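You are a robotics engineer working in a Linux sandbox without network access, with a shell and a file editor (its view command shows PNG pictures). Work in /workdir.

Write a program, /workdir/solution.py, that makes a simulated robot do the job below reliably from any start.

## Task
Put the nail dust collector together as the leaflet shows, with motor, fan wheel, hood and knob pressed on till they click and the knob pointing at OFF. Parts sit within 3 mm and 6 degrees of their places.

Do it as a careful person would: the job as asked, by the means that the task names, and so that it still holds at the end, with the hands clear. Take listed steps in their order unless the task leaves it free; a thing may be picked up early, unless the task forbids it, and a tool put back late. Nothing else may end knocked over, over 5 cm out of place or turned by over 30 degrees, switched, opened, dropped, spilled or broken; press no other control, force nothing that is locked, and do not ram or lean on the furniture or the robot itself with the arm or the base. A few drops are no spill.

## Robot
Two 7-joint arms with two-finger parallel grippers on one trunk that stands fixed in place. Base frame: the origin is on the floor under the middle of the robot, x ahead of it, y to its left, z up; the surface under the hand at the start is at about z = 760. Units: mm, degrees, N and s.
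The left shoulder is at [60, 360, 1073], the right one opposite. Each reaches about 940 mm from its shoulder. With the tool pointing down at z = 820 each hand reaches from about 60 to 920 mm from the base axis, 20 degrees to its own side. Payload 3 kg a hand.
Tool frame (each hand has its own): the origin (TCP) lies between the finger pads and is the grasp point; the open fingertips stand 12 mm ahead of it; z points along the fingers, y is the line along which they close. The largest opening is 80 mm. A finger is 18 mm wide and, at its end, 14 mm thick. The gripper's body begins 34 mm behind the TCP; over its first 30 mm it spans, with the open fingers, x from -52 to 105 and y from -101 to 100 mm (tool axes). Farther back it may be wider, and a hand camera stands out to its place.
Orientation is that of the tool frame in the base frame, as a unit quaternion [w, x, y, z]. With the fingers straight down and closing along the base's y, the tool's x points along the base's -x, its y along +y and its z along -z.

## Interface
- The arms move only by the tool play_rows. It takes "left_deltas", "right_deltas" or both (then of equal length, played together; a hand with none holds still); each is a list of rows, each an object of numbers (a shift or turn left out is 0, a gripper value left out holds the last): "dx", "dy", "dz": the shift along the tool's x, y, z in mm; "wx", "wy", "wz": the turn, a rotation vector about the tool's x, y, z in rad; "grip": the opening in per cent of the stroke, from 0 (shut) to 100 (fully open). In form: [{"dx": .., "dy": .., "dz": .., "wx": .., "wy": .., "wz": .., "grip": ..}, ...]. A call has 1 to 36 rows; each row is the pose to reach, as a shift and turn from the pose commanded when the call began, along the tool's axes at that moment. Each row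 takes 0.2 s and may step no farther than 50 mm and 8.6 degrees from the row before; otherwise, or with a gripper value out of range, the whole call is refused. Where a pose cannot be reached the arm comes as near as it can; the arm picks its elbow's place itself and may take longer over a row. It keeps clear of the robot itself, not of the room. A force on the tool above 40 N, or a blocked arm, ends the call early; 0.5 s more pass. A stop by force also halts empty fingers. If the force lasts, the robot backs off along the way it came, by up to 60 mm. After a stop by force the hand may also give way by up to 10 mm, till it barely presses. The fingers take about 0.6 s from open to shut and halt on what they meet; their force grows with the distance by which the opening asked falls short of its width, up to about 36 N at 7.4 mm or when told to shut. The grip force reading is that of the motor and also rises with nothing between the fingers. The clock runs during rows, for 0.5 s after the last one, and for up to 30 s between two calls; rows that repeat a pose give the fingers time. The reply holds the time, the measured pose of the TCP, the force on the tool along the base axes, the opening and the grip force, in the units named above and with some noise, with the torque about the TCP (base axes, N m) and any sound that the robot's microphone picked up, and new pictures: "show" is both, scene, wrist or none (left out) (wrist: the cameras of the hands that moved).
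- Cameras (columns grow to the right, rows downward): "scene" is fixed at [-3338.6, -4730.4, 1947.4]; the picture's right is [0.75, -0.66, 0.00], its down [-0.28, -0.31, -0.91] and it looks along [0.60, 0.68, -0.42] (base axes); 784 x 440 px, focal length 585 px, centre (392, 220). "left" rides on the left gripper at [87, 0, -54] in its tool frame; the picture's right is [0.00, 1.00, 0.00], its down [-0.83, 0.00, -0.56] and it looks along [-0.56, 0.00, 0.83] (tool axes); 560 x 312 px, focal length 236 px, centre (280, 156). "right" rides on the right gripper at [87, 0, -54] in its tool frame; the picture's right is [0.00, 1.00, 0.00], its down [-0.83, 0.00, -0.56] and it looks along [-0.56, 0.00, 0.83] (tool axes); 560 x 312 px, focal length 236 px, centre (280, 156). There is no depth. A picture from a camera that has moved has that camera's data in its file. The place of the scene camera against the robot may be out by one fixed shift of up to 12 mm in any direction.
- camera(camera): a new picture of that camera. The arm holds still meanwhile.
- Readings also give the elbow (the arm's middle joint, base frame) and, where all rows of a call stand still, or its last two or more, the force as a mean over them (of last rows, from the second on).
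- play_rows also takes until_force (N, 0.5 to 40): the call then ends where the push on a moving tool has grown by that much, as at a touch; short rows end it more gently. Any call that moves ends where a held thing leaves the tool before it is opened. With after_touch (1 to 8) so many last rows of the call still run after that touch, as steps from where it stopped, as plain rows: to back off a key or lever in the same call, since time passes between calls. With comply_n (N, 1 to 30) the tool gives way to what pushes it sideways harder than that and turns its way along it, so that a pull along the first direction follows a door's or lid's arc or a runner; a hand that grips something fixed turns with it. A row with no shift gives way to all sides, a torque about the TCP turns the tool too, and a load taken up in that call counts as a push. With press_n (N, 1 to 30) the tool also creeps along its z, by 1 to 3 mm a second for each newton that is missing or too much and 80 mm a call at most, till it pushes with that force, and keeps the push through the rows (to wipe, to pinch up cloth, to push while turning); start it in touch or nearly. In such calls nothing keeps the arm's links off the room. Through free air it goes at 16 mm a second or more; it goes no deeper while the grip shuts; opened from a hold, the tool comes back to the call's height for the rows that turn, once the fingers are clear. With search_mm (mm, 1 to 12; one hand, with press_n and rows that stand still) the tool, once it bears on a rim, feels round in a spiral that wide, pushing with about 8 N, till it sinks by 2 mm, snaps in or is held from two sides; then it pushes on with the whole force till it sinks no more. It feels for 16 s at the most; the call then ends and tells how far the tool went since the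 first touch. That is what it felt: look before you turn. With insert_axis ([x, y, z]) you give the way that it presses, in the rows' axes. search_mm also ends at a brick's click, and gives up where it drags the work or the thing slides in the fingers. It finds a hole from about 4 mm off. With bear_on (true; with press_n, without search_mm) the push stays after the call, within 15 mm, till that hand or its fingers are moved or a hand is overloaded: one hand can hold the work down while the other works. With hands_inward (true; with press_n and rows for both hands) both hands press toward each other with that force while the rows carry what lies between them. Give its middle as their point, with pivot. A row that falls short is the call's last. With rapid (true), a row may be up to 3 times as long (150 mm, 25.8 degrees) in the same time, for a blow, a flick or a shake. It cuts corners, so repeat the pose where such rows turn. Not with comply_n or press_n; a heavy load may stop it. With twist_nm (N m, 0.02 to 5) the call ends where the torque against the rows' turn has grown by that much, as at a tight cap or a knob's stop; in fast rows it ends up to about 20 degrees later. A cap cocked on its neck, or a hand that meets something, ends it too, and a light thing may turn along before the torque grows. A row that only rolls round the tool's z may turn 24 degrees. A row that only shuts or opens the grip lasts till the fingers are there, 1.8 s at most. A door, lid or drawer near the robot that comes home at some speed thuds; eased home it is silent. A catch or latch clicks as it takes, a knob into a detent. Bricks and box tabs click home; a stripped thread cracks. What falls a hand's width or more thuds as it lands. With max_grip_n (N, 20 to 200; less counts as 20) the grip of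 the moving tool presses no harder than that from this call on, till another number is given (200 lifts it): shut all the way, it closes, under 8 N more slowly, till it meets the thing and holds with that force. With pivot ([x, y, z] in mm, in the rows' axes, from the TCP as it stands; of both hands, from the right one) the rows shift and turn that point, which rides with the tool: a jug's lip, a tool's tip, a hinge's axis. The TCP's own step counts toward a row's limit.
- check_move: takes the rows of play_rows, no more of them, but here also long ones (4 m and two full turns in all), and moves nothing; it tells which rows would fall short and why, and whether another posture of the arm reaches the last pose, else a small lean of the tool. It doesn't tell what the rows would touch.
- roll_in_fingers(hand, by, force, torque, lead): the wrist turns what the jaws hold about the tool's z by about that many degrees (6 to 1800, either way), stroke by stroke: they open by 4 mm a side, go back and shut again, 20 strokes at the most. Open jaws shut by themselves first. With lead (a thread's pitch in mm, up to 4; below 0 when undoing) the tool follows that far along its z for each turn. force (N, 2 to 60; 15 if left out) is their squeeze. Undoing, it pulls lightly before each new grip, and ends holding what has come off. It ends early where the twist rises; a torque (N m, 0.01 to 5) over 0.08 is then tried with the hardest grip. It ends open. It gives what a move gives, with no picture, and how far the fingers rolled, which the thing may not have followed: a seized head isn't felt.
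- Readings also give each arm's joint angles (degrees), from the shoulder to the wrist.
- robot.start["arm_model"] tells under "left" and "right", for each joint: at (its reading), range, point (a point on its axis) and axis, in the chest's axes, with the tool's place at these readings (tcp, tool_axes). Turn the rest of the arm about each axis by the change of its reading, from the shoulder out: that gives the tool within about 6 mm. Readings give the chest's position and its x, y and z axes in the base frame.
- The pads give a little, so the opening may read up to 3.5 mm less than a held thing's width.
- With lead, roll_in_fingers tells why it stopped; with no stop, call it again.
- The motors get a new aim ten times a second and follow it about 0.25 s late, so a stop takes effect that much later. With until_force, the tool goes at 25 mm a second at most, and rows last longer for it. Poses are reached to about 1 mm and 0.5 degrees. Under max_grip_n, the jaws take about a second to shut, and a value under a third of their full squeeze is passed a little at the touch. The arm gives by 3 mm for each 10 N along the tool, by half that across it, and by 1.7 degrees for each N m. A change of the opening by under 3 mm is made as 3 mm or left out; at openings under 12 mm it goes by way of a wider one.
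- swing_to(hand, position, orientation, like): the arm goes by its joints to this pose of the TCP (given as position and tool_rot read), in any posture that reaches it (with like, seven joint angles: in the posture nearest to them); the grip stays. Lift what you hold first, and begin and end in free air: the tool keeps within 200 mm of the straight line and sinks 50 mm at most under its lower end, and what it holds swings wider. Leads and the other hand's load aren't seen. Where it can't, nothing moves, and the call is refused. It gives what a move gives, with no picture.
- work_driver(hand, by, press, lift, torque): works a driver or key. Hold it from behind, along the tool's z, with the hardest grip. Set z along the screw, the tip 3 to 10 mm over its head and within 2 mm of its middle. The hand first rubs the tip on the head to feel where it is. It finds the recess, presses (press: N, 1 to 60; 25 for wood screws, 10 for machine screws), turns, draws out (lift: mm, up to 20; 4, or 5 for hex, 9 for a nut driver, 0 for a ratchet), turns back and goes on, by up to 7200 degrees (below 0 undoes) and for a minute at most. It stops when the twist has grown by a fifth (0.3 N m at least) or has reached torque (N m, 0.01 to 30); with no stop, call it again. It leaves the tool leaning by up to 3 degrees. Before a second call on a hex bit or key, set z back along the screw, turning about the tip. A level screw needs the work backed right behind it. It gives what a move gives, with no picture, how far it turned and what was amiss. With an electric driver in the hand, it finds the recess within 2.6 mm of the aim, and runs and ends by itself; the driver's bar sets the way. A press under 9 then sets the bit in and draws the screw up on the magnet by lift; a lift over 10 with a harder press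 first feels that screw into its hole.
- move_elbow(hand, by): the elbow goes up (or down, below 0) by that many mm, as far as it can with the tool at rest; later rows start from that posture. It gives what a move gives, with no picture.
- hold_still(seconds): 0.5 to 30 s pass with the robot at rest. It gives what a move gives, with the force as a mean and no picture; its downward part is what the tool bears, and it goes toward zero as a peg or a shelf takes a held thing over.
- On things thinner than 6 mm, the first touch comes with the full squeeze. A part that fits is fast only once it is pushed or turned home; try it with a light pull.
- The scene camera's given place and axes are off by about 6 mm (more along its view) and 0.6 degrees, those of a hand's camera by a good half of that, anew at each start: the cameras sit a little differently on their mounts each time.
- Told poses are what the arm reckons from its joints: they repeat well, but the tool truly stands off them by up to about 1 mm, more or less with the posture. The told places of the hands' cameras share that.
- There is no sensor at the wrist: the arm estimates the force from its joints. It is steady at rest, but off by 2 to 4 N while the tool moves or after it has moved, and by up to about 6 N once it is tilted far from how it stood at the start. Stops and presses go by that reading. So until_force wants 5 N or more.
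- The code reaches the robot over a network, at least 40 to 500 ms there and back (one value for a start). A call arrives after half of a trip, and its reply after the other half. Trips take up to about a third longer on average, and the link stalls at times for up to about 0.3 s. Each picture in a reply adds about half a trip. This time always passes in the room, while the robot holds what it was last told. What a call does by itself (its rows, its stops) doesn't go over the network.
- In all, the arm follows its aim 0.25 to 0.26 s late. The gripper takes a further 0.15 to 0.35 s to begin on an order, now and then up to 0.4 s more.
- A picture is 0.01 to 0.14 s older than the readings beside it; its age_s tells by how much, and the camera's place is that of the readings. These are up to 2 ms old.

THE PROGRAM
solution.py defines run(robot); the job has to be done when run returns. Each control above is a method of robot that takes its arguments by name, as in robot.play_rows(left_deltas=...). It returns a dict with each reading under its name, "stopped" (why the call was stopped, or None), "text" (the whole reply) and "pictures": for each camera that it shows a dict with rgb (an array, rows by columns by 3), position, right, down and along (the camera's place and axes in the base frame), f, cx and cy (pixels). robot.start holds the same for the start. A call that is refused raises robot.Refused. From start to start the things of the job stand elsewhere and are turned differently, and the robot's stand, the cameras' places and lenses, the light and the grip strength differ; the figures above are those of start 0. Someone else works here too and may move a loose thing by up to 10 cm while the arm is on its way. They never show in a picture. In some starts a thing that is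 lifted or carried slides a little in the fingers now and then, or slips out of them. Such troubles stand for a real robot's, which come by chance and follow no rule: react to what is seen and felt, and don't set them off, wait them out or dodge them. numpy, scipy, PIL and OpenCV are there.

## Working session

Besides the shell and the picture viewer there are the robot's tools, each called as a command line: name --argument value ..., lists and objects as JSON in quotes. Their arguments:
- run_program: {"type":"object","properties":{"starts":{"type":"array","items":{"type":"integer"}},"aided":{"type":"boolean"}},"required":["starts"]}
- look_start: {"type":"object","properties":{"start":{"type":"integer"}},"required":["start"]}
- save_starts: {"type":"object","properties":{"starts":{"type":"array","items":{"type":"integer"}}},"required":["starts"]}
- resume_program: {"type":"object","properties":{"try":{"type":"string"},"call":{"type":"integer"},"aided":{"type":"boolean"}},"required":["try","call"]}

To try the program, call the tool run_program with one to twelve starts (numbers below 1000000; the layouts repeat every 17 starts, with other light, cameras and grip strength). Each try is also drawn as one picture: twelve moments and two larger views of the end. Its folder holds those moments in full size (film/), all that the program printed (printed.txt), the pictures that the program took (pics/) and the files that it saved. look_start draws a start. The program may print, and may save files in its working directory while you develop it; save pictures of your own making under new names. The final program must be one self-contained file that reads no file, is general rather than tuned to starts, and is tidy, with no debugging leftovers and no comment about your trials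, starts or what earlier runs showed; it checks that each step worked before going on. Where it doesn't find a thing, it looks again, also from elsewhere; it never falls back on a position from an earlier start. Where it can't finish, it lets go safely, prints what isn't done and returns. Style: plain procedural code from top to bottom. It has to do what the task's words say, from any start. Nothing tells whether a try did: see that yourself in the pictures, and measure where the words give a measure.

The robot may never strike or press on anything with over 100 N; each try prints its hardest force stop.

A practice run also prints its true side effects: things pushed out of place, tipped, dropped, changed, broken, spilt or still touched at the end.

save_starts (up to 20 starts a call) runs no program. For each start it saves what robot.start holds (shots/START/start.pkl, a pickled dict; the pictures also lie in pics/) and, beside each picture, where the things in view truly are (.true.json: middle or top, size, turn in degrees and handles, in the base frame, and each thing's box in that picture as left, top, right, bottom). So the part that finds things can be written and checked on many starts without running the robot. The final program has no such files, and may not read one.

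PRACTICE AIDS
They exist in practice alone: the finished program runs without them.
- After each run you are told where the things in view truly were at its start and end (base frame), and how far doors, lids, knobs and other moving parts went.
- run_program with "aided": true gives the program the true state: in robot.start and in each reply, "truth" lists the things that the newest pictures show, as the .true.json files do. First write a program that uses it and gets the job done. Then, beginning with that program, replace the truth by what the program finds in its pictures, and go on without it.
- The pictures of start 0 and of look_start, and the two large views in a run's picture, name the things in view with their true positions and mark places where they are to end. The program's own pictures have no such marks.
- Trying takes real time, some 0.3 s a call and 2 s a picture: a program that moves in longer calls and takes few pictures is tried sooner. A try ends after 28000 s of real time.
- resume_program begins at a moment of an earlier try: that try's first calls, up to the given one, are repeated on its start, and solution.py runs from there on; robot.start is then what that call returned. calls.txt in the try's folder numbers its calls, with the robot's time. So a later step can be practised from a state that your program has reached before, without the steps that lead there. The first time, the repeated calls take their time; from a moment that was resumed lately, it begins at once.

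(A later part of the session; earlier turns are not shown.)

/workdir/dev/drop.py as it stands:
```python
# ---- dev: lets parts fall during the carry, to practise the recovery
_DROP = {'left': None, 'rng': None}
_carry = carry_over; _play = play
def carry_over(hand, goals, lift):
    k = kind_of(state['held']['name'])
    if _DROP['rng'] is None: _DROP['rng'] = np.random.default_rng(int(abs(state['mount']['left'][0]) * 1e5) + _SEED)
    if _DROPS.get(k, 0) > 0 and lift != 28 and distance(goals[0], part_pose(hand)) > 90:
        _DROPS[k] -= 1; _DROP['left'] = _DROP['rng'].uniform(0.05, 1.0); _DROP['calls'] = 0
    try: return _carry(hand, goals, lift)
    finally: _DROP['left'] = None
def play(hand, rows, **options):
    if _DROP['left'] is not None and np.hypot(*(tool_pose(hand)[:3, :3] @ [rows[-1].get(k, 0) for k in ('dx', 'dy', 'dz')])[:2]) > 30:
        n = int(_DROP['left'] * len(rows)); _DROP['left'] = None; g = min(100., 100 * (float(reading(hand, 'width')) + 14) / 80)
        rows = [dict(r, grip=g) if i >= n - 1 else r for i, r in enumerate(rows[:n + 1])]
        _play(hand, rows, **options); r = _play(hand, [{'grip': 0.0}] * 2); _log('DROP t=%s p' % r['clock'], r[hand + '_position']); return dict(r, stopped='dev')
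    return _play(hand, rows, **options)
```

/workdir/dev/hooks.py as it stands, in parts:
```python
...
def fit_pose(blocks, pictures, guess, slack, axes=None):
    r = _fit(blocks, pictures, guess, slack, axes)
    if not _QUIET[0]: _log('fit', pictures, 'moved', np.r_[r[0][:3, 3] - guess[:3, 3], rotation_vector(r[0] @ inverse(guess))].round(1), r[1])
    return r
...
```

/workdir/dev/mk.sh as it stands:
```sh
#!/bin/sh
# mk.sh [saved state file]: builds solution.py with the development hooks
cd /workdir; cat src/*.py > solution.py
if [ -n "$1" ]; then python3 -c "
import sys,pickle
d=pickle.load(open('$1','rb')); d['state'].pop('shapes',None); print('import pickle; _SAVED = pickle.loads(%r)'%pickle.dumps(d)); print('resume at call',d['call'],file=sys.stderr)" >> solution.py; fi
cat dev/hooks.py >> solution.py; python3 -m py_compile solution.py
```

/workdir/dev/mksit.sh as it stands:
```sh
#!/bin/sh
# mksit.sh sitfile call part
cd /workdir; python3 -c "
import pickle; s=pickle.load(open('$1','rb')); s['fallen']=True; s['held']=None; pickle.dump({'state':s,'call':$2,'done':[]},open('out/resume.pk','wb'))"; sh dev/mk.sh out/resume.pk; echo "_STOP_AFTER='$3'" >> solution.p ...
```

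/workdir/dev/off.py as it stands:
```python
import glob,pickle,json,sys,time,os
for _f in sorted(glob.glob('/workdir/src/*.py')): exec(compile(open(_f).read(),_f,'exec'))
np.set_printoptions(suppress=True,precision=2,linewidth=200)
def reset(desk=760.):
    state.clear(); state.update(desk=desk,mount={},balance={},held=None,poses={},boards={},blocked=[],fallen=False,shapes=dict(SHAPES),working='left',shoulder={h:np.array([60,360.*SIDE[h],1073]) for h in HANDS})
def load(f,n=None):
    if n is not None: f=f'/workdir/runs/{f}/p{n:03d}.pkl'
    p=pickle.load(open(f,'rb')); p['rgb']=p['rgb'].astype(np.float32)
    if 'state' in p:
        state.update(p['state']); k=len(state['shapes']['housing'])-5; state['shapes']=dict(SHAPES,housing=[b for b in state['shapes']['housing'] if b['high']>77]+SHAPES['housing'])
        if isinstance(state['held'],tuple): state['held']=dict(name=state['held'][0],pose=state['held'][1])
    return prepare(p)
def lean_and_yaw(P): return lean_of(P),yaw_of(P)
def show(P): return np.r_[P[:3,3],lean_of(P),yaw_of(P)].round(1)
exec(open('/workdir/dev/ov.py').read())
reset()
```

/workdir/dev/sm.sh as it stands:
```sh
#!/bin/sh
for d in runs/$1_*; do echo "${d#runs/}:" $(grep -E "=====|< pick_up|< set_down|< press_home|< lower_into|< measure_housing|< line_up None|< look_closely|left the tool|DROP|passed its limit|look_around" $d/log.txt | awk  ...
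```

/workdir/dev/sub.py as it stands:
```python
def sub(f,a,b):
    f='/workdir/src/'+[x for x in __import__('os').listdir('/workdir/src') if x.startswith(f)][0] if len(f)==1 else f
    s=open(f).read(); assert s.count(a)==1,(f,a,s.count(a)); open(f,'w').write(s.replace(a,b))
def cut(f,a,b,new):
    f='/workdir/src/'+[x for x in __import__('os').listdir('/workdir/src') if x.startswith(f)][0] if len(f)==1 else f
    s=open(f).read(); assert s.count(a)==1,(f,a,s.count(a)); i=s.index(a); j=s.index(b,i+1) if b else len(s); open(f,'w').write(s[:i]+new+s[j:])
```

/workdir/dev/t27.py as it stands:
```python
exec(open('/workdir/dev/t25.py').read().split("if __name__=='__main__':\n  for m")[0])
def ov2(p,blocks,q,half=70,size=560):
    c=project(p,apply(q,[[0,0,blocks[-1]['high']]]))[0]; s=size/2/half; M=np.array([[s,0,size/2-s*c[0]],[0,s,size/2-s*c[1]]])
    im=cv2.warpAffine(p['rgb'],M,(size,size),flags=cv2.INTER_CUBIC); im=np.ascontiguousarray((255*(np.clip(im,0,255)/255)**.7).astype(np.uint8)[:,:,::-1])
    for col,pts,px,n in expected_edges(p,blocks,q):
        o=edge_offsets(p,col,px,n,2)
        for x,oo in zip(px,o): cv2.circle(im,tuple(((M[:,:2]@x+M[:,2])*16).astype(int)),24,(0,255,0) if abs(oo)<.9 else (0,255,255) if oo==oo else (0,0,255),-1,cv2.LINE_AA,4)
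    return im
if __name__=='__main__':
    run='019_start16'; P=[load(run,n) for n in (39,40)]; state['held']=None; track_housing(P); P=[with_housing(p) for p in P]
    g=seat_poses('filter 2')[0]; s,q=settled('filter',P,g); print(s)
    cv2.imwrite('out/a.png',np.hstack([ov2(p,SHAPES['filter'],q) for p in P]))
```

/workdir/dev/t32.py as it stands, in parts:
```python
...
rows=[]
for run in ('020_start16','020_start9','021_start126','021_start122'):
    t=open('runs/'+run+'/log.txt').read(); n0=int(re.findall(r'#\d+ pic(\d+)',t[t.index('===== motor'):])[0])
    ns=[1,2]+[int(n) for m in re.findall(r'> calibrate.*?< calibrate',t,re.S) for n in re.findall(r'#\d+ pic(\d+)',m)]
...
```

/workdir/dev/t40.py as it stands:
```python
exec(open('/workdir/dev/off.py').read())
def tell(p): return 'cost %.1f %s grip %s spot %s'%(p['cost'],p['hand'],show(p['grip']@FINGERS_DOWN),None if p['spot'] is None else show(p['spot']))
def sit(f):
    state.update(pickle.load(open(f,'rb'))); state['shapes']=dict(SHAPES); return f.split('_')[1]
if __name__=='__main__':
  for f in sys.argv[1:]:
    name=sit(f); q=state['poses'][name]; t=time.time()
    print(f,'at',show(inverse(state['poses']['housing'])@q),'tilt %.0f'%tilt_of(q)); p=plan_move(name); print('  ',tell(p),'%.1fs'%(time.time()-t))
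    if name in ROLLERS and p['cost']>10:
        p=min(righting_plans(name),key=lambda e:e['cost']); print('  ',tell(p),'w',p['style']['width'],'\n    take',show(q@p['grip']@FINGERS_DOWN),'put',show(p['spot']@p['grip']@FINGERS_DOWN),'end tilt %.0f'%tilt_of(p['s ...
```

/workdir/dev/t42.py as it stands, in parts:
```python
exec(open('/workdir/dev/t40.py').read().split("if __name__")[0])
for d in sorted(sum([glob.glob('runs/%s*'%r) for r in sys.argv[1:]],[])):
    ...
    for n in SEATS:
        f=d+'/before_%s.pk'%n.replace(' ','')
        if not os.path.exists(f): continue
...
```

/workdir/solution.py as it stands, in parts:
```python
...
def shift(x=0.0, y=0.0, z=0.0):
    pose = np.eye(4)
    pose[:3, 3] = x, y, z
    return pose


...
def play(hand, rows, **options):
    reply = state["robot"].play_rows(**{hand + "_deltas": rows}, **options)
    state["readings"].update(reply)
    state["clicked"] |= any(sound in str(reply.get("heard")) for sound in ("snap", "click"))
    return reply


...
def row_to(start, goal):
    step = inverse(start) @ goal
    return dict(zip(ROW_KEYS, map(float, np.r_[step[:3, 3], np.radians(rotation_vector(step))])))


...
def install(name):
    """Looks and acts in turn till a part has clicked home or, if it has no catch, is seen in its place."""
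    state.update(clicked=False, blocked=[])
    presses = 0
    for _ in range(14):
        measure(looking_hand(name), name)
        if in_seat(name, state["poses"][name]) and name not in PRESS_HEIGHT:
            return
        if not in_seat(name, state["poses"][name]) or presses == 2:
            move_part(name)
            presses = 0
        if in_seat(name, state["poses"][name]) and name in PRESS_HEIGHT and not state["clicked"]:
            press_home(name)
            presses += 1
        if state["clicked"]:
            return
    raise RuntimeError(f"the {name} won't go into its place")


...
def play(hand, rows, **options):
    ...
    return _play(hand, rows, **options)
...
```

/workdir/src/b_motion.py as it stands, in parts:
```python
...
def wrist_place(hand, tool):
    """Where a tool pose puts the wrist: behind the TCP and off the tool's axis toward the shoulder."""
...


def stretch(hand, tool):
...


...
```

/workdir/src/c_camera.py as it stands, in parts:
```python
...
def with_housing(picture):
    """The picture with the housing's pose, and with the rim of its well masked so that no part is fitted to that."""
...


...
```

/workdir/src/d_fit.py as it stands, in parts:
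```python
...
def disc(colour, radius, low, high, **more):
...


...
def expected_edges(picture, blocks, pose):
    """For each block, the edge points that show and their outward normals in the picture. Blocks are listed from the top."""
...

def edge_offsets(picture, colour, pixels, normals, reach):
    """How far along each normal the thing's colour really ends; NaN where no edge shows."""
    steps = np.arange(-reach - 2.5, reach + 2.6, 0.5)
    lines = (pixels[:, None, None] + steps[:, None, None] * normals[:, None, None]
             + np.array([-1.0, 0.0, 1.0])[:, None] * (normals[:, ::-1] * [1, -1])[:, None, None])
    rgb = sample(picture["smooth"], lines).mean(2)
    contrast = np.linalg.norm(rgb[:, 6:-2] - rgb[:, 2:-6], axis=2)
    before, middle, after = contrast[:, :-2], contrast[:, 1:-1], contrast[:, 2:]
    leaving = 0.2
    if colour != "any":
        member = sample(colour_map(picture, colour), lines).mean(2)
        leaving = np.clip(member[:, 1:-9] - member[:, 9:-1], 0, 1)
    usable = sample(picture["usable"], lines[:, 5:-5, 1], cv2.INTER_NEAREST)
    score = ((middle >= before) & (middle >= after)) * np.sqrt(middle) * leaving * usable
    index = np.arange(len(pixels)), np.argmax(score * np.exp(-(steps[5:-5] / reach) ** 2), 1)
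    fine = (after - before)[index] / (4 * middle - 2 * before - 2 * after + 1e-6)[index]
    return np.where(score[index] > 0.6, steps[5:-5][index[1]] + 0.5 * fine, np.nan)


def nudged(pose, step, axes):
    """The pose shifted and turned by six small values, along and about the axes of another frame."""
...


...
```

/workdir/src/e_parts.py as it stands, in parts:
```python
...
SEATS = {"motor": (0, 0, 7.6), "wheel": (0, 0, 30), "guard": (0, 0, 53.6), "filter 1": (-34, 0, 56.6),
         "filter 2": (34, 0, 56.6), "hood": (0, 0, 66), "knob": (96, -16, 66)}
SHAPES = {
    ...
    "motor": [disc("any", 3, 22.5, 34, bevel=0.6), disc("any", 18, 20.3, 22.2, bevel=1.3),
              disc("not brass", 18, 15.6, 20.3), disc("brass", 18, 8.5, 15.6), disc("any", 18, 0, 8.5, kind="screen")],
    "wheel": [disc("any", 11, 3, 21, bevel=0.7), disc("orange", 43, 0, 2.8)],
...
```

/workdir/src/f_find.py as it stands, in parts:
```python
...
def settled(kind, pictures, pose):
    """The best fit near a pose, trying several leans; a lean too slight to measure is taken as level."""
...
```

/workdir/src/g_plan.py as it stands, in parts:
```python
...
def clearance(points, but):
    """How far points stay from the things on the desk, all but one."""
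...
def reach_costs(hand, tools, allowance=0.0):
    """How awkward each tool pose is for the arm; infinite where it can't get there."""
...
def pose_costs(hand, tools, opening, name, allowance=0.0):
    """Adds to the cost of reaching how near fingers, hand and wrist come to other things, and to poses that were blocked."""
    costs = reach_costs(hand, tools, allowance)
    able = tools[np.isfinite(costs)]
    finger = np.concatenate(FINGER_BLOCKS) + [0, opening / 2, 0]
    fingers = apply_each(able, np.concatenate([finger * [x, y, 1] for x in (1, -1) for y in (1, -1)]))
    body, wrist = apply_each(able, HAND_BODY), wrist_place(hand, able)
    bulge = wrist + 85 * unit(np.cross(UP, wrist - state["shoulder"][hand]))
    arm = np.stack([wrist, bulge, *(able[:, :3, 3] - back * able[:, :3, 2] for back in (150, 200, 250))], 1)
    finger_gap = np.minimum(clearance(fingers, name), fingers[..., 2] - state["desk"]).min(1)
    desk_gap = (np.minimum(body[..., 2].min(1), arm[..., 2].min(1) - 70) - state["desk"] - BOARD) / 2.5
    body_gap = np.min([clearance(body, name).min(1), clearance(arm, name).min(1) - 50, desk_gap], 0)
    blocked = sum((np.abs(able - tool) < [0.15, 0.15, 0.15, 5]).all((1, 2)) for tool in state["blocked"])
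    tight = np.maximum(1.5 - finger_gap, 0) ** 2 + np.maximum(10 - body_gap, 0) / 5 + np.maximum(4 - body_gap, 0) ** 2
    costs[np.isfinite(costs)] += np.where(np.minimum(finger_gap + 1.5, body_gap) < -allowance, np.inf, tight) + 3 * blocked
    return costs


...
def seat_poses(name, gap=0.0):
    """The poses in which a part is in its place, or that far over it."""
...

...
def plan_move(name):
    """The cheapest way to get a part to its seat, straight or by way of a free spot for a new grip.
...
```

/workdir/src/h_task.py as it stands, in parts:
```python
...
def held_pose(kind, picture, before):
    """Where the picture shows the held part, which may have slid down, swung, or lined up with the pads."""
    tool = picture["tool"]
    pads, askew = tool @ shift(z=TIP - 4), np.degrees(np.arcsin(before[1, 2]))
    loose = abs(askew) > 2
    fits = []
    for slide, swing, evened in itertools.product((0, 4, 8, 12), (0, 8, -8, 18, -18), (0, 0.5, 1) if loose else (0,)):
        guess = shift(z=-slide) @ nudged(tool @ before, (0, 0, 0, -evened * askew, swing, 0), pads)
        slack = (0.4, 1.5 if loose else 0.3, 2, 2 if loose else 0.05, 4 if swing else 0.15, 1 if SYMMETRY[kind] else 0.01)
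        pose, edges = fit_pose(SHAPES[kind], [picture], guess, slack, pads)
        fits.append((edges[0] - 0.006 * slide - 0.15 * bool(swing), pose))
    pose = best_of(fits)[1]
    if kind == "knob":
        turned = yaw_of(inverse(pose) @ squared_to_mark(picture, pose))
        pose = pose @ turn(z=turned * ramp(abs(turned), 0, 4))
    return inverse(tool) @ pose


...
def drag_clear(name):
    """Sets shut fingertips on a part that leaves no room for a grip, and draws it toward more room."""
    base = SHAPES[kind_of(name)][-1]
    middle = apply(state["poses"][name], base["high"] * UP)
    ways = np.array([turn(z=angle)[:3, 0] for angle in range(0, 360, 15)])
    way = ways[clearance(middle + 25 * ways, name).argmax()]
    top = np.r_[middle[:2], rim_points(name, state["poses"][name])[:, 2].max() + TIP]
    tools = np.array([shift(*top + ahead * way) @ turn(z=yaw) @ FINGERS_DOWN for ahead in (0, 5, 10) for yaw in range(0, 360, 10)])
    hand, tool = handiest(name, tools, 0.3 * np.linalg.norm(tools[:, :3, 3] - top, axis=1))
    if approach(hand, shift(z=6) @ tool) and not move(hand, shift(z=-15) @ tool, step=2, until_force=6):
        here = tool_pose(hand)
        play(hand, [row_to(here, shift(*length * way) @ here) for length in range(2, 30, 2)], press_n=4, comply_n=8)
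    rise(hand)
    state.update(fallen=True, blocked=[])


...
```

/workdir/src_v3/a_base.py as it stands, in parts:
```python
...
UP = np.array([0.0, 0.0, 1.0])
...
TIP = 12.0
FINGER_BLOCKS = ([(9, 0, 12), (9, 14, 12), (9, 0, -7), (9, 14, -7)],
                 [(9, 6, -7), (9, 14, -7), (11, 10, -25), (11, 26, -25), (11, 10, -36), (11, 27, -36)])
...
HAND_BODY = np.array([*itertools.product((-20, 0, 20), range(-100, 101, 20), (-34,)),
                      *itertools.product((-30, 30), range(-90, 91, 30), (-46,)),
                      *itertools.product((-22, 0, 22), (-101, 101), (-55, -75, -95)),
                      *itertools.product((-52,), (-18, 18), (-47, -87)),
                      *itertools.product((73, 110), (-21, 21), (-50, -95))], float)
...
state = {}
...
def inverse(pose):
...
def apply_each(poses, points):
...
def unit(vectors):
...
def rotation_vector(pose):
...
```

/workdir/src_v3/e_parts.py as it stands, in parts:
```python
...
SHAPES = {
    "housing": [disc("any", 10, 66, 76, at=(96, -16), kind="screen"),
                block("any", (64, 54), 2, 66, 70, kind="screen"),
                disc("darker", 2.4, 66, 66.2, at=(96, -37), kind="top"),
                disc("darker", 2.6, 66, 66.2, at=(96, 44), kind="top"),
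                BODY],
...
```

```bash
cd /workdir; cat > /tmp/a.py <<'E'
exec(open('/workdir/dev/t40.py').read().split("if __name__")[0])
def gaps(hand,able,opening,name):
    able=able[None]
    finger = np.concatenate(FINGER_BLOCKS) + [0, opening / 2, 0]
    fingers = apply_each(able, np.concatenate([finger * [x, y, 1] for x in (1, -1) for y in (1, -1)]))
    body, wrist = apply_each(able, HAND_BODY), wrist_place(hand, able)
    bulge = wrist + 85 * unit(np.cross(UP, wrist - state["shoulder"][hand]))
    arm = np.stack([wrist, bulge, *(able[:, :3, 3] - back * able[:, :3, 2] for back in (150, 200, 250))], 1)
    return np.r_[clearance(fingers, name).min(),clearance(body, name).min(), clearance(arm, name).min() - 50,stretch(hand,able),reach_costs(hand,able)].round(1)
for d,n in (('020_start12','guard'),('021_start123','guard'),('020_start12','wheel'),('020_start16','filter 2'),('020_start16','knob'),('020_start14','filter 2')):
    s=pickle.load(open('runs/'+d+'/before_%s.pk'%n.replace(' ',''),'rb'))['state']; state.update(s); state['shapes']=dict(SHAPES,housing=[b for b in s['shapes']['housing'] if b['high']>77]+SHAPES['housing']); state['blocked']=[]
    p=plan_move(n); h=p['hand']; st=p['style']; T=seat_poses(n,st['gap'])@p['grip']; T=T[pose_costs(h,T,st['release'],n).argmin()]
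    print(d,n,tell(p),show(state['poses'][n]),'\n  take',gaps(h,state['poses'][n]@p['grip'],st['open'],n),'seat',gaps(h,T,st['release'],n))
E
python3 /tmp/a.py
```

```text
020_start12 guard cost 26.3 left grip [ 3.1  1.2 22.7 -5.9 15.  89.2] spot None [879.  221.2 771.3 -10.2   3.2 169.1] 
  take [ 58.2   9.5   7.4 700.8   2.4] seat [ 19.6  20.3  49.  695.3   1.7]
021_start123 guard cost 10.6 right grip [ -1.   32.5  19.7 -12.   -5.   90.5] spot None [837.1 -39.3 765.5   1.   -0.1  59.4] 
  take [ 30.   17.9  49.  700.9   2.5] seat [  6.7  25.4  49.  609.6   0.1]
020_start12 wheel cost 9.2 left grip [ -3.2   1.9  30.   -9.  -15.6 -30. ] spot None [832.1  31.8 768.6  -0.1   0.9  -1.4] 
  take [ 44.2   3.4  49.  698.5   2.1] seat [ 10.4  15.   49.  678.3   0. ]
020_start16 filter 2 cost 13.8 right grip [ -2.1 -16.2  25.1   5.9 -10.   89.5] spot None [ 826.2 -322.8  768.     0.1    1.6   -1.4] 
  take [ 35.4  22.4  49.  652.7   0. ] seat [ 11.2  33.1  49.  701.9   2.5]
020_start16 knob cost 8.9 left grip [ -2.8   2.4  16.7 -11.6 -13.8 140. ] spot None [770.4 345.9 769.2  -0.3   0.4 162.1] 
  take [ 99.   99.   49.  668.8   0. ] seat [  1.5   7.4  49.  694.9   3. ]
020_start14 filter 2 cost 8.1 left grip [  1.  -17.5  23.5  12.    5.   90.5] spot None [ 796.3  -27.1  763.3    0.     1.1 -163.4] 
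  take [ 50.5  23.5  49.  701.1   2.4] seat [  1.   33.8  49.  476.2   0.1]
```

```bash
cd /workdir; sh dev/mksit.sh out/sit_motor_022_9.pk 59 motor
```

```text
resume at call 59
```

resume_program --try "022_start9" --call 59 --aided true

```text
start 9: the program ran to its end; ended at 996 s after 225 calls; force stops 2, the hardest at 40 N; side effects: none; picture: runs/025_start9/film.png
truly, at the start (base frame, mm): dust collector housing middle [657.0, 25.0, 798.0], turned -96.0 degrees; fan guard middle [649.0, 396.0, 778.0], turned -85.0 degrees; filter cassette middle [564.0, -338.0, 777.0], turned -81.0 degrees; filter cassette middle [693.0, -344.0, 777.0], turned 5.0 degrees; fan motor middle [571.0, 188.0, 783.0], turned -90.0 degrees; fan wheel middle [657.0, 215.0, 776.0], turned -22.0 degrees; grille hood middle [604.0, -190.0, 783.0], turned -61.0 degrees; speed knob middle [569.0, 263.0, 774.0], turned 0.0 degrees; blue parts board middle [642.0, -261.0, 763.0], turned -85.0 degrees; teal parts board middle [631.0, 283.0, 766.0], turned -90.0 degrees; cotton pad middle [821.0, -364.0, 763.0], its own corners [[786.0, -341.0, 763.0], [796.0, -391.0, 763.0], [857.0, -386.0, 763.0], [846.0, -337.0, 763.0]], 100% lying open; cotton pad middle [821.0, -295.0, 764.0], its own corners [[790.0, -267.0, 763.0], [791.0, -316.0, 763.0], [852.0, -323.0, 763.0], [850.0, -273.0, 763.0]], 100% lying open; instrument tray middle [827.0, -512.0, 775.0], turned -90.0 degrees
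truly, at the end (base frame, mm): dust collector housing middle [657.0, 25.0, 798.0], turned -96.0 degrees; fan guard middle [649.0, 396.0, 778.0], turned -85.0 degrees; filter cassette middle [564.0, -338.0, 777.0], turned -81.0 degrees; filter cassette middle [693.0, -344.0, 777.0], turned 5.0 degrees; fan motor middle [639.0, 83.0, 786.0], turned -142.0 degrees; fan wheel middle [657.0, 215.0, 776.0], turned -22.0 degrees; grille hood middle [604.0, -190.0, 783.0], turned -61.0 degrees; speed knob middle [569.0, 263.0, 774.0], turned 0.0 degrees; dust collector leaflet middle [610.0, 690.0, 893.0], turned -88.0 degrees
Stopped: the motor won't go into its place. Not fitted: motor, wheel, guard, filter 1, filter 2, hood, knob.
calls [284, 56] cpu 295
```

```bash
cd /workdir; sh dev/sm.sh 025; grep -E "STOP|HEARD|< measure|< pick_up|< set_down|> pick_up|drag|press_n" runs/025_start9/log.txt | cut -c1-150 | head -24
```

```text
025_start9: | motor: .61 .67 .67 .67 .66 .66 .65 .65 .64 .67 .67 .64 .65 LIMIT .63 LIMIT
< measure None [645.9, 71.7, 785.9, 62.9, 62.6, -93.9] ERR [-0.1, -0.2, -0.5, -0.0] 12.7s
  > drag_clear motor
    #73 t=208.1 play_ l n=12 until_force=6 p (639.90, 77.90, 816.20) F (1.00, 1.10, 0.40) w 0.00 STOP stopped in row 6 (left hand): the force on the t
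    #74 t=211.5 play_ l n=14 press_n=4 comply_n=8 p (659.20, 58.30, 811.90) F (0.80, 1.40, -0.70) w 0.00
  < drag_clear None 0.0s
< measure None [647.2, 71.1, 786.2, 62.2, 63.1, -94.0] ERR [0.1, 0.1, -0.2, -0.0] 12.6s
  > drag_clear motor
    #89 t=266.8 play_ l n=12 until_force=6 p (641.50, 77.20, 816.30) F (0.60, -0.10, -0.20) w 0.00 STOP stopped in row 6 (left hand): the force on the
    #90 t=270.2 play_ l n=14 press_n=4 comply_n=8 p (661.00, 57.60, 814.60) F (0.60, 0.00, -0.60) w 0.00
  < drag_clear None 0.0s
< measure None [648.5, 69.8, 786.3, 66.7, 58.4, 148.3] ERR [0.3, 0.6, -0.1, -0.0] 12.9s
  > drag_clear motor
    #105 t=326.1 play_ l n=12 until_force=6 p (642.60, 76.60, 816.20) F (0.20, 0.20, 0.30) w 0.00 STOP stopped in row 6 (left hand): the force on the 
    #106 t=329.5 play_ l n=14 press_n=4 comply_n=8 p (662.50, 56.70, 813.40) F (-0.70, 0.80, -0.90) w 0.00
  < drag_clear None 0.0s
< measure None [648.8, 69.3, 785.6, 69.4, 56.1, -170.0] ERR [0.1, 0.5, -0.6, 0.0] 13.4s
  > drag_clear motor
    #121 t=386.2 play_ l n=12 until_force=6 p (643.20, 76.30, 816.10) F (-0.30, 1.90, 0.20) w 0.00 STOP stopped in row 6 (left hand): the force on the
    #122 t=389.7 play_ l n=14 press_n=4 comply_n=8 p (663.10, 56.90, 811.40) F (0.00, 1.90, -0.50) w 0.00
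  < drag_clear None 0.0s
< measure None [649.8, 69.2, 786.3, 69.3, 55.5, -170.2] ERR [0.2, 0.4, -0.1, 0.0] 12.1s
  > drag_clear motor
    #137 t=444.6 play_ l n=12 until_force=6 p (644.90, 76.00, 816.30) F (1.80, 1.00, -1.10) w 0.00 STOP stopped in row 6 (left hand): the force on the
    #138 t=448.0 play_ l n=14 press_n=4 comply_n=8 p (658.20, 51.90, 813.30) F (0.40, 2.20, -1.00) w 0.00
```

```bash
cd /workdir; cat > /tmp/e.py <<'E'
exec(open('/workdir/dev/sub.py').read())
sub('h','''        play(hand, [row_to(here, shift(*length * way) @ here) for length in range(2, 30, 2)], press_n=4, comply_n=8)''',
'''        play(hand, [row_to(here, shift(*max(length, 0) * way) @ here) for length in np.linspace(-14, 28, 36)], press_n=9)''')
E
python3 /tmp/e.py; sh dev/mksit.sh out/sit_motor_022_9.pk 59 motor; sed -i 's/for _ in range(14):/for _ in range(5):/' solution.py
```

```text
resume at call 59
```

resume_program --try "022_start9" --call 59 --aided true

```text
start 9: the program ran to its end; ended at 512 s after 104 calls; force stops 1, the hardest at 40 N; side effects: none; picture: runs/026_start9/film.png
truly, at the start (base frame, mm): dust collector housing middle [657.0, 25.0, 798.0], turned -96.0 degrees; fan guard middle [649.0, 396.0, 778.0], turned -85.0 degrees; filter cassette middle [564.0, -338.0, 777.0], turned -81.0 degrees; filter cassette middle [693.0, -344.0, 777.0], turned 5.0 degrees; fan motor middle [571.0, 188.0, 783.0], turned -90.0 degrees; fan wheel middle [657.0, 215.0, 776.0], turned -22.0 degrees; grille hood middle [604.0, -190.0, 783.0], turned -61.0 degrees; speed knob middle [569.0, 263.0, 774.0], turned 0.0 degrees; blue parts board middle [642.0, -261.0, 763.0], turned -85.0 degrees; teal parts board middle [631.0, 283.0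, 766.0], turned -90.0 degrees; cotton pad middle [821.0, -364.0, 763.0], its own corners [[786.0, -341.0, 763.0], [796.0, -391.0, 763.0], [857.0, -386.0, 763.0], [846.0, -337.0, 763.0]], 100% lying open; cotton pad middle [821.0, -295.0, 764.0], its own corners [[790.0, -267.0, 763.0], [791.0, -316.0, 763.0], [852.0, -323.0, 763.0], [850.0, -273.0, 763.0]], 100% lying open; instrument tray middle [827.0, -512.0, 775.0], turned -90.0 degrees
truly, at the end (base frame, mm): dust collector housing middle [657.0, 25.0, 798.0], turned -96.0 degrees; fan guard middle [649.0, 396.0, 778.0], turned -85.0 degrees; filter cassette middle [564.0, -338.0, 777.0], turned -81.0 degrees; filter cassette middle [693.0, -344.0, 777.0], turned 5.0 degrees; fan motor middle [633.0, 84.0, 782.0], turned -145.0 degrees; fan wheel middle [657.0, 215.0, 776.0], turned -22.0 degrees; grille hood middle [604.0, -190.0, 783.0], turned -61.0 degrees; speed knob middle [569.0, 263.0, 774.0], turned 0.0 degrees; dust collector leaflet middle [610.0, 690.0, 893.0], turned -88.0 degrees
Stopped: the motor won't go into its place. Not fitted: motor, wheel, guard, filter 1, filter 2, hood, knob.
calls [163, 24] cpu 104
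```

```bash
cd /workdir; sh dev/sm.sh 026; grep -E "STOP|HEARD|< measure|< pick_up|< set_down|> pick_up|press_n" runs/026_start9/log.txt | cut -c1-150 | head -16
```

```text
026_start9: | motor: .60 .65 LIMIT .66 .80 p lower! SLIP line_! .63
< measure None [646.1, 71.9, 785.9, 62.8, 62.0, -117.8] ERR [0.2, -0.0, -0.6, 0.0] 13.5s
    #73 t=209.7 play_ l n=12 until_force=6 p (640.00, 77.80, 816.40) F (0.70, 1.00, -0.50) w 0.00 STOP stopped in row 6 (left hand): the force on the 
    #74 t=217.5 play_ l n=36 press_n=9 p (661.10, 56.50, 815.50) F (0.60, -0.80, 5.90) w 0.00
< measure None [647.5, 71.4, 786.2, 68.7, 55.7, -21.2] ERR [0.8, 0.6, -0.3, 0.0] 13.7s
    #89 t=274.4 play_ l n=12 until_force=6 p (642.00, 78.40, 816.40) F (0.50, 0.90, -1.30) w 0.00 STOP stopped in row 6 (left hand): the force on the 
    #90 t=279.9 play_ l n=36 press_n=9 p (648.70, 68.30, 816.50) F (-1.60, 2.40, 3.70) w 0.90 STOP stopped in row 25 (left hand): the force on the too
< measure None [649.5, 68.5, 786.2, 69.2, 56.3, 25.1] ERR [-0.2, -0.3, -0.1, 0.0] 15.0s
    #105 t=338.8 play_ l n=12 until_force=6 p (643.90, 75.40, 816.30) F (-1.00, 0.70, -0.90) w 0.00 STOP stopped in row 6 (left hand): the force on th
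    #106 t=346.6 play_ l n=36 press_n=9 p (663.10, 54.80, 808.60) F (-0.70, 0.10, -0.20) w 0.00
< measure None [651.6, 69.8, 775.5, -21.5, -3.7, -95.1] ERR [0.6, -0.0, 1.3, 0.0] 13.6s
  > pick_up motor {cost:6.04, hand:left, grip:[3.7, 0.0, 37.9, -0.0, 18.0, 0.0], spot:None}
  < pick_up True 0.1s
    #132 t=415.3 play_ l n=8 until_force=6 p (659.60, 52.40, 820.90) F (-0.10, 1.70, -0.50) w 5.00 STOP stopped in row 4 (left hand): the force on the
    #143 t=437.6 play_ l n=18 p (656.20, 45.20, 894.40) F (1.10, 0.80, -1.70) w 0.00 STOP stopped in row 9 (left hand): the held thing left the tool; 
< measure None [642.0, 80.0, 795.1, 14.3, 35.7, 130.4] ERR [0.2, -0.1, -0.3, -0.0] 13.2s
    #159 t=496.5 play_ l n=12 until_force=6 p (637.20, 81.60, 819.00) F (2.30, 2.10, -0.40) w 0.00 STOP stopped in row 6 (left hand): the force on the
```

```bash
cd /workdir; sed -n '/#119/,/#144/p' runs/026_start9/log.txt | cut -c1-170
```

```text
    #119 t=389.6 play_ l n=17 p (646.70, 80.60, 899.60) F (0.30, 1.60, -0.50) w 19.50
    #120 t=393.0 play_ l n=14 until_force=12 p (646.90, 80.90, 837.80) F (1.30, 1.30, -1.20) w 19.50
    #121 pic17 left [646.9, 80.9, 837.8, -3.7, -5.1, -94.5] q [13.0, 34.0, 12.0, 109.0, -11.0, 31.0, -62.0]
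    fit (pic17) moved [0.7, 0.6, -0.0, -0.0, -0.0, 0.1] [0.43]
    #122 t=395.4 play_ l n=8 until_force=7 p (648.90, 80.40, 812.00) F (0.50, 0.90, -1.10) w 19.50
    #123 t=397.0 play_ l n=3 p (648.90, 80.30, 812.00) F (0.60, 0.90, -1.20) w 5.00
    #124 t=398.4 play_ l n=4 p (648.30, 79.70, 838.50) F (0.50, 0.50, -2.90) w 5.00
  < pick_up True 0.1s
  > line_up left motor
    #125 t=399.6 play_ l n=3 p (648.10, 80.20, 892.80) F (1.50, 2.10, -2.30) w 5.00
    #126 t=401.6 play_ l n=7 p (659.70, 43.00, 890.40) F (0.80, 1.60, -1.90) w 5.00
    > look_at_held left
      #127 pic18 left [659.7, 43.0, 890.4, 17.7, -2.1, -95.7] q [26.0, 39.0, 7.0, 88.0, -23.0, 63.0, -52.0]
      held moved [-10.2, -0.0, -1.8, 0.0, -18.6, -0.0]
    < look_at_held pic18 ERR [0.7, -4.4, -1.9, 0.0] 0.3s
    > track_housing (pic18)
      fit (pic18) moved [0.1, 0.2, -0.0, -0.0, 0.0, 0.1] [0.63]
    < track_housing True 0.0s
    #128 t=408.7 play_ l n=30 p (659.70, 53.10, 892.50) F (-0.20, 0.90, -1.30) w 5.00
    > look_at_held left
      #129 pic19 left [659.7, 53.1, 892.5, -36.6, 3.8, 84.2] q [18.0, 32.0, 4.0, 104.0, 50.0, 46.0, 68.0]
      held moved [-2.4, 0.0, 1.9, -0.0, -0.0, -0.0]
    < look_at_held pic19 ERR [0.1, 4.7, -6.0, 0.0] 0.2s
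    > track_housing (pic19)
      fit (pic19) moved [-0.4, -0.3, -0.1, 0.0, 0.0, -0.1] [0.92]
    < track_housing True 0.0s
  < line_up [659.2, 46.7, 768.0, -0.0, -0.0, 84.1] [659.2, 46.7, 760.4, -0.0, -0.0, -95.9] ERR [-0.0, 0.3, 0.4, 0.1] 0.6s
  > lower_into_seat left motor [659.2, 46.7, 768.0, -0.0, -0.0, 84.1] feel=False
    #130 t=413.0 play_ l n=16 until_force=7 p (659.80, 52.00, 820.80) F (-0.70, 2.60, 0.40) w 5.00
    #131 t=414.0 play_ l n=2 p (659.80, 51.90, 821.20) F (-0.10, 1.80, 0.50) w 5.00
    #132 t=415.3 play_ l n=8 until_force=6 p (659.60, 52.40, 820.90) F (-0.10, 1.70, -0.50) w 5.00 STOP stopped in row 4 (left hand): the force on the tool changed by as 
    > push left [659.7, 52.0, 810.5, -36.4, 3.7, 84.1]
      #133 t=416.8 play_ l n=4 p (659.60, 52.50, 820.30) F (-2.40, 1.80, 6.00) w 5.00
      #134 t=418.2 play_ l n=4 p (659.80, 52.60, 820.20) F (-3.30, 1.40, 8.50) w 5.00
      #135 t=419.6 play_ l n=4 p (659.90, 52.70, 819.70) F (-3.10, 2.60, 12.30) w 5.00
      #136 t=421.0 play_ l n=4 p (659.70, 52.60, 819.80) F (-0.70, 0.90, 12.00) w 5.00
      #137 t=422.4 play_ l n=4 p (659.70, 52.70, 819.40) F (-0.80, 0.90, 13.70) w 5.00
      #138 t=423.8 play_ l n=4 p (659.70, 52.40, 820.90) F (-2.80, 1.70, 6.90) w 5.00
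    < push None 0.0s
  < lower_into_seat False [-0.6, 0.0, 18.0, 0.1, 0.3, 179.9] 0.0s
  > line_up left motor
    #139 t=425.2 play_ l n=4 p (659.50, 53.80, 890.70) F (-0.10, 1.80, -1.40) w 5.00
    #140 t=433.0 play_ l n=36 p (655.20, 47.00, 894.10) F (-0.40, 1.10, -2.60) w 5.00
    #141 t=435.0 play_ l n=7 p (653.40, 47.80, 895.70) F (0.80, -0.50, -2.90) w 5.00
    > look_at_held left
      #142 pic20 left [653.4, 47.8, 895.7, -3.8, -36.2, 174.0] q [42.0, 29.0, -20.0, 116.0, -59.0, 4.0, -100.0]
      held moved [8.3, -0.1, 3.1, 0.0, 15.1, 0.0]
    < look_at_held pic20 ERR [-0.3, -0.0, -4.0, -0.0] 0.2s
    > track_housing (pic20)
      fit (pic20) moved [-0.3, -0.3, 0.2, -0.0, 0.0, -0.0] [0.83]
    < track_housing True 0.0s
    #143 t=437.6 play_ l n=18 p (656.20, 45.20, 894.40) F (1.10, 0.80, -1.70) w 0.00 STOP stopped in row 9 (left hand): the held thing left the tool; the commanded pose i
    #144 t=439.2 play_ l n=3 p (656.10, 45.00, 894.60) F (1.00, 1.20, -1.60) w 20.10
```

```bash
cd /workdir; cat > /tmp/a.py <<'E'
exec(open('/workdir/dev/t27.py').read().split("if __name__=='__main__':\n    run")[0])
p=load('026_start9',18); b=state['held']['pose']; q=held_pose('motor',p,b); tool=p['tool']; pads=tool@shift(z=TIP-4)
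for slide, swing in itertools.product((0, 4), (0, 8, -8, 18, -18)):
    guess = shift(z=-slide) @ nudged(tool @ b, (0, 0, 0, 0, swing, 0), pads)
    pose, edges = fit_pose(SHAPES['motor'], [p], guess, (0.4,.3,2,.05,4 if swing else .15,.01), pads); print(slide,swing,edges,show(pose),err('motor',pose,p['truth']))
cv2.imwrite('out/a.png',np.hstack([ov2(p,SHAPES['motor'],p['tool']@x) for x in (b,q)]))
E
python3 /tmp/a.py
```

```text
0 0 [0.52] [660.3  46.4 852.   -0.2  -0.3 -95.8] [ 1.18  0.48  0.01 -0.  ]
0 8 [0.49] [660.5  48.5 854.1   5.   -0.8 -95.8] [ 1.28  1.02  2.05 -0.  ]
0 -8 [0.38] [660.3  46.4 852.8   0.1  -0.3 -95.8] [ 1.17  0.37  0.84 -0.  ]
0 18 [0.38] [661.   53.6 854.6  14.5  -1.8 -95.8] [1.44 3.33 2.06 0.  ]
0 -18 [0.79] [659.2  36.4 852.8 -19.9   1.7 -95.8] [ 0.74 -3.83 -0.22 -0.  ]
4 0 [0.55] [660.1  45.6 850.3  -0.2  -0.3 -95.8] [ 1.05 -0.3  -1.74  0.  ]
4 8 [0.44] [660.4  48.6 847.6   4.   -0.7 -95.8] [ 1.21  1.42 -4.43 -0.  ]
4 -8 [0.59] [659.9  44.  849.5  -4.4   0.1 -95.8] [ 0.94 -0.68 -2.55 -0.  ]
4 18 [0.18] [661.1  54.9 849.3  16.1  -1.9 -95.7] [ 1.55  4.17 -3.37  0.  ]
4 -18 [0.85] [659.2  36.1 851.  -18.7   1.6 -95.8] [ 0.66 -4.42 -1.9   0.  ]
```

View /workdir/out/a.png

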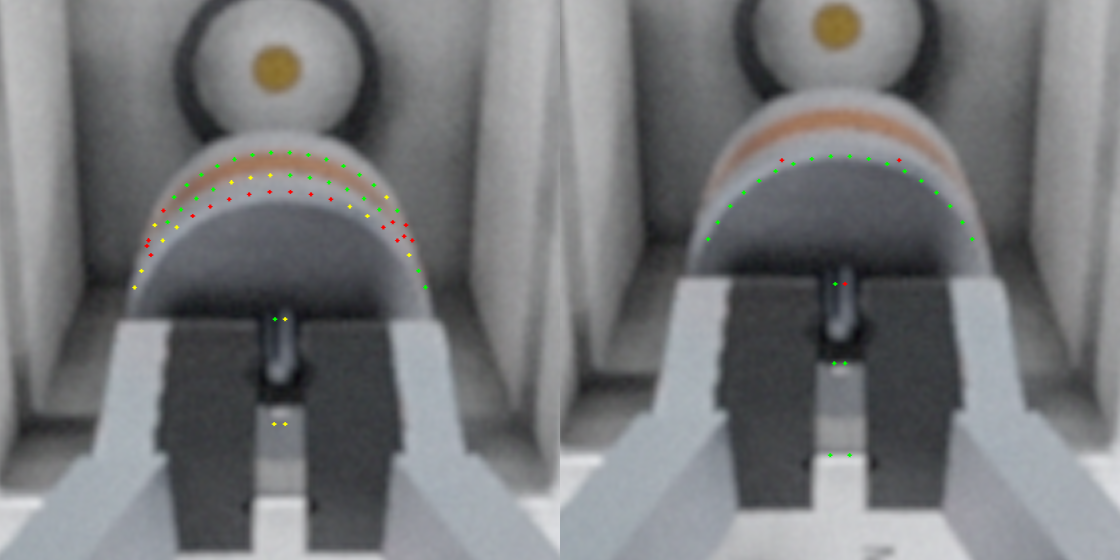

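```bash
cd /workdir; cat > /tmp/e.py <<'E'
exec(open('/workdir/dev/sub.py').read())
sub('h','''        fits.append((edges[0] - 0.006 * slide - 0.15 * bool(swing), pose))''','''        shown = min(edge_count(kind, picture, pose) / edge_count(kind, picture, tool @ before), 1)
        fits.append((edges[0] * shown - 0.006 * slide - 0.15 * bool(swing), pose))''')
sub('d','''def edge_offsets(''','''def edge_count(kind, picture, pose):
    return 1 + sum(len(points) for _, points, _, _ in expected_edges(picture, SHAPES[kind], pose))


def edge_offsets(''')
E
python3 /tmp/e.py; cat > dev/t43.py <<'E'
exec(open('/workdir/dev/t27.py').read().split("if __name__=='__main__':\n    run")[0])
M=SHAPES['motor']
V={'old':M,'a':[M[0],disc("any",17.4,21,22,kind="top"),disc("not brass",18,15.6,20.3),*M[3:]],'b':[M[0],disc("any",17,21,22.2,kind="top"),disc("not brass",18,15.6,20.3),*M[3:]],
   'c':[M[0],disc("any",17.7,21,21.8,kind="top"),disc("not brass",18,15.6,20.3),*M[3:]]}
R={k:([],[]) for k in V}
for d in sorted(glob.glob('runs/02[012]_*')):
    run=d[5:]; L=open(d+'/log.txt').read(); L=L[L.index('===== motor'):]; import re
    ns=[int(x) for x in re.findall(r'#\d+ pic(\d+)',L)][:4]
    for k,v in V.items():
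        SHAPES['motor']=v
        P=[load(run,n) for n in ns[:2]]; state['held']=None; s,q=settled('motor',[with_housing(p) for p in P],state['poses']['motor']); e=err('motor',q,P[-1]['truth'])
        if s>.2: R[k][0].append([s,*e[:3],q[2,3]-state['desk']])
        p=load(run,ns[3])
        if state['held']:
            b=state['held']['pose']; q=held_pose('motor',p,b); s=fit_pose(v,[p],p['tool']@q,np.full(6,.01))[1][0]
            R[k][1].append([s,*(q-b)[:3,3],rotation_vector(q@inverse(b))[1],err('motor',p['tool']@q,p['truth'])[2]-e[2]])
for k in V:
    for a in R[k]: a=np.array(a); print(k,len(a),'min',a[:,0].min().round(2),'med',np.median(a,0),'sd',a.std(0))
E
python3 dev/t43.py
```

```text
old 24 min 0.6 med [ 0.7  -0.   -0.1  -0.14  5.76] sd [0.05 0.43 0.58 0.51 0.79]
old 12 min 0.73 med [ 0.83 -0.04 -0.05 -0.86  0.    0.85] sd [0.05 0.05 0.1  0.52 0.01 0.47]
a 24 min 0.45 med [ 0.5   0.09 -0.07 -0.31  5.55] sd [0.07 0.46 0.53 0.49 0.92]
a 12 min 0.78 med [ 0.83  0.   -0.05 -0.85  0.01  1.  ] sd [0.04 0.46 0.09 0.51 0.96 0.5 ]
b 24 min 0.42 med [ 0.53  0.15 -0.03  0.22  6.1 ] sd [0.07 0.44 0.58 0.53 0.96]
b 12 min 0.78 med [ 0.84 -0.11 -0.02 -0.62 -0.01 -0.02] sd [0.04 0.24 0.08 0.64 0.01 0.56]
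c 24 min 0.44 med [ 0.63  0.06 -0.06 -0.73  5.14] sd [0.09 0.49 0.56 0.55 0.81]
c 12 min 0.57 med [ 0.72 -0.04 -0.04 -0.83  0.    1.26] sd [0.1  0.59 0.08 0.93 1.83 0.83]
```

```bash
cd /workdir; sed -i "s/_DROP\['rng'\].uniform(0.05, 1.0)/_DROP['rng'].uniform(0.3, 1.0) ** 2/" dev/drop.py; sh dev/mk.sh; cat dev/drop.py >> solution.py; echo "_DROPS={'wheel':1,'guard':1,'filter':1,'hood':1,'knob':1}; _SEED=1" >> solution.py; cp -r src src_v4
```

```text
(no output)
```

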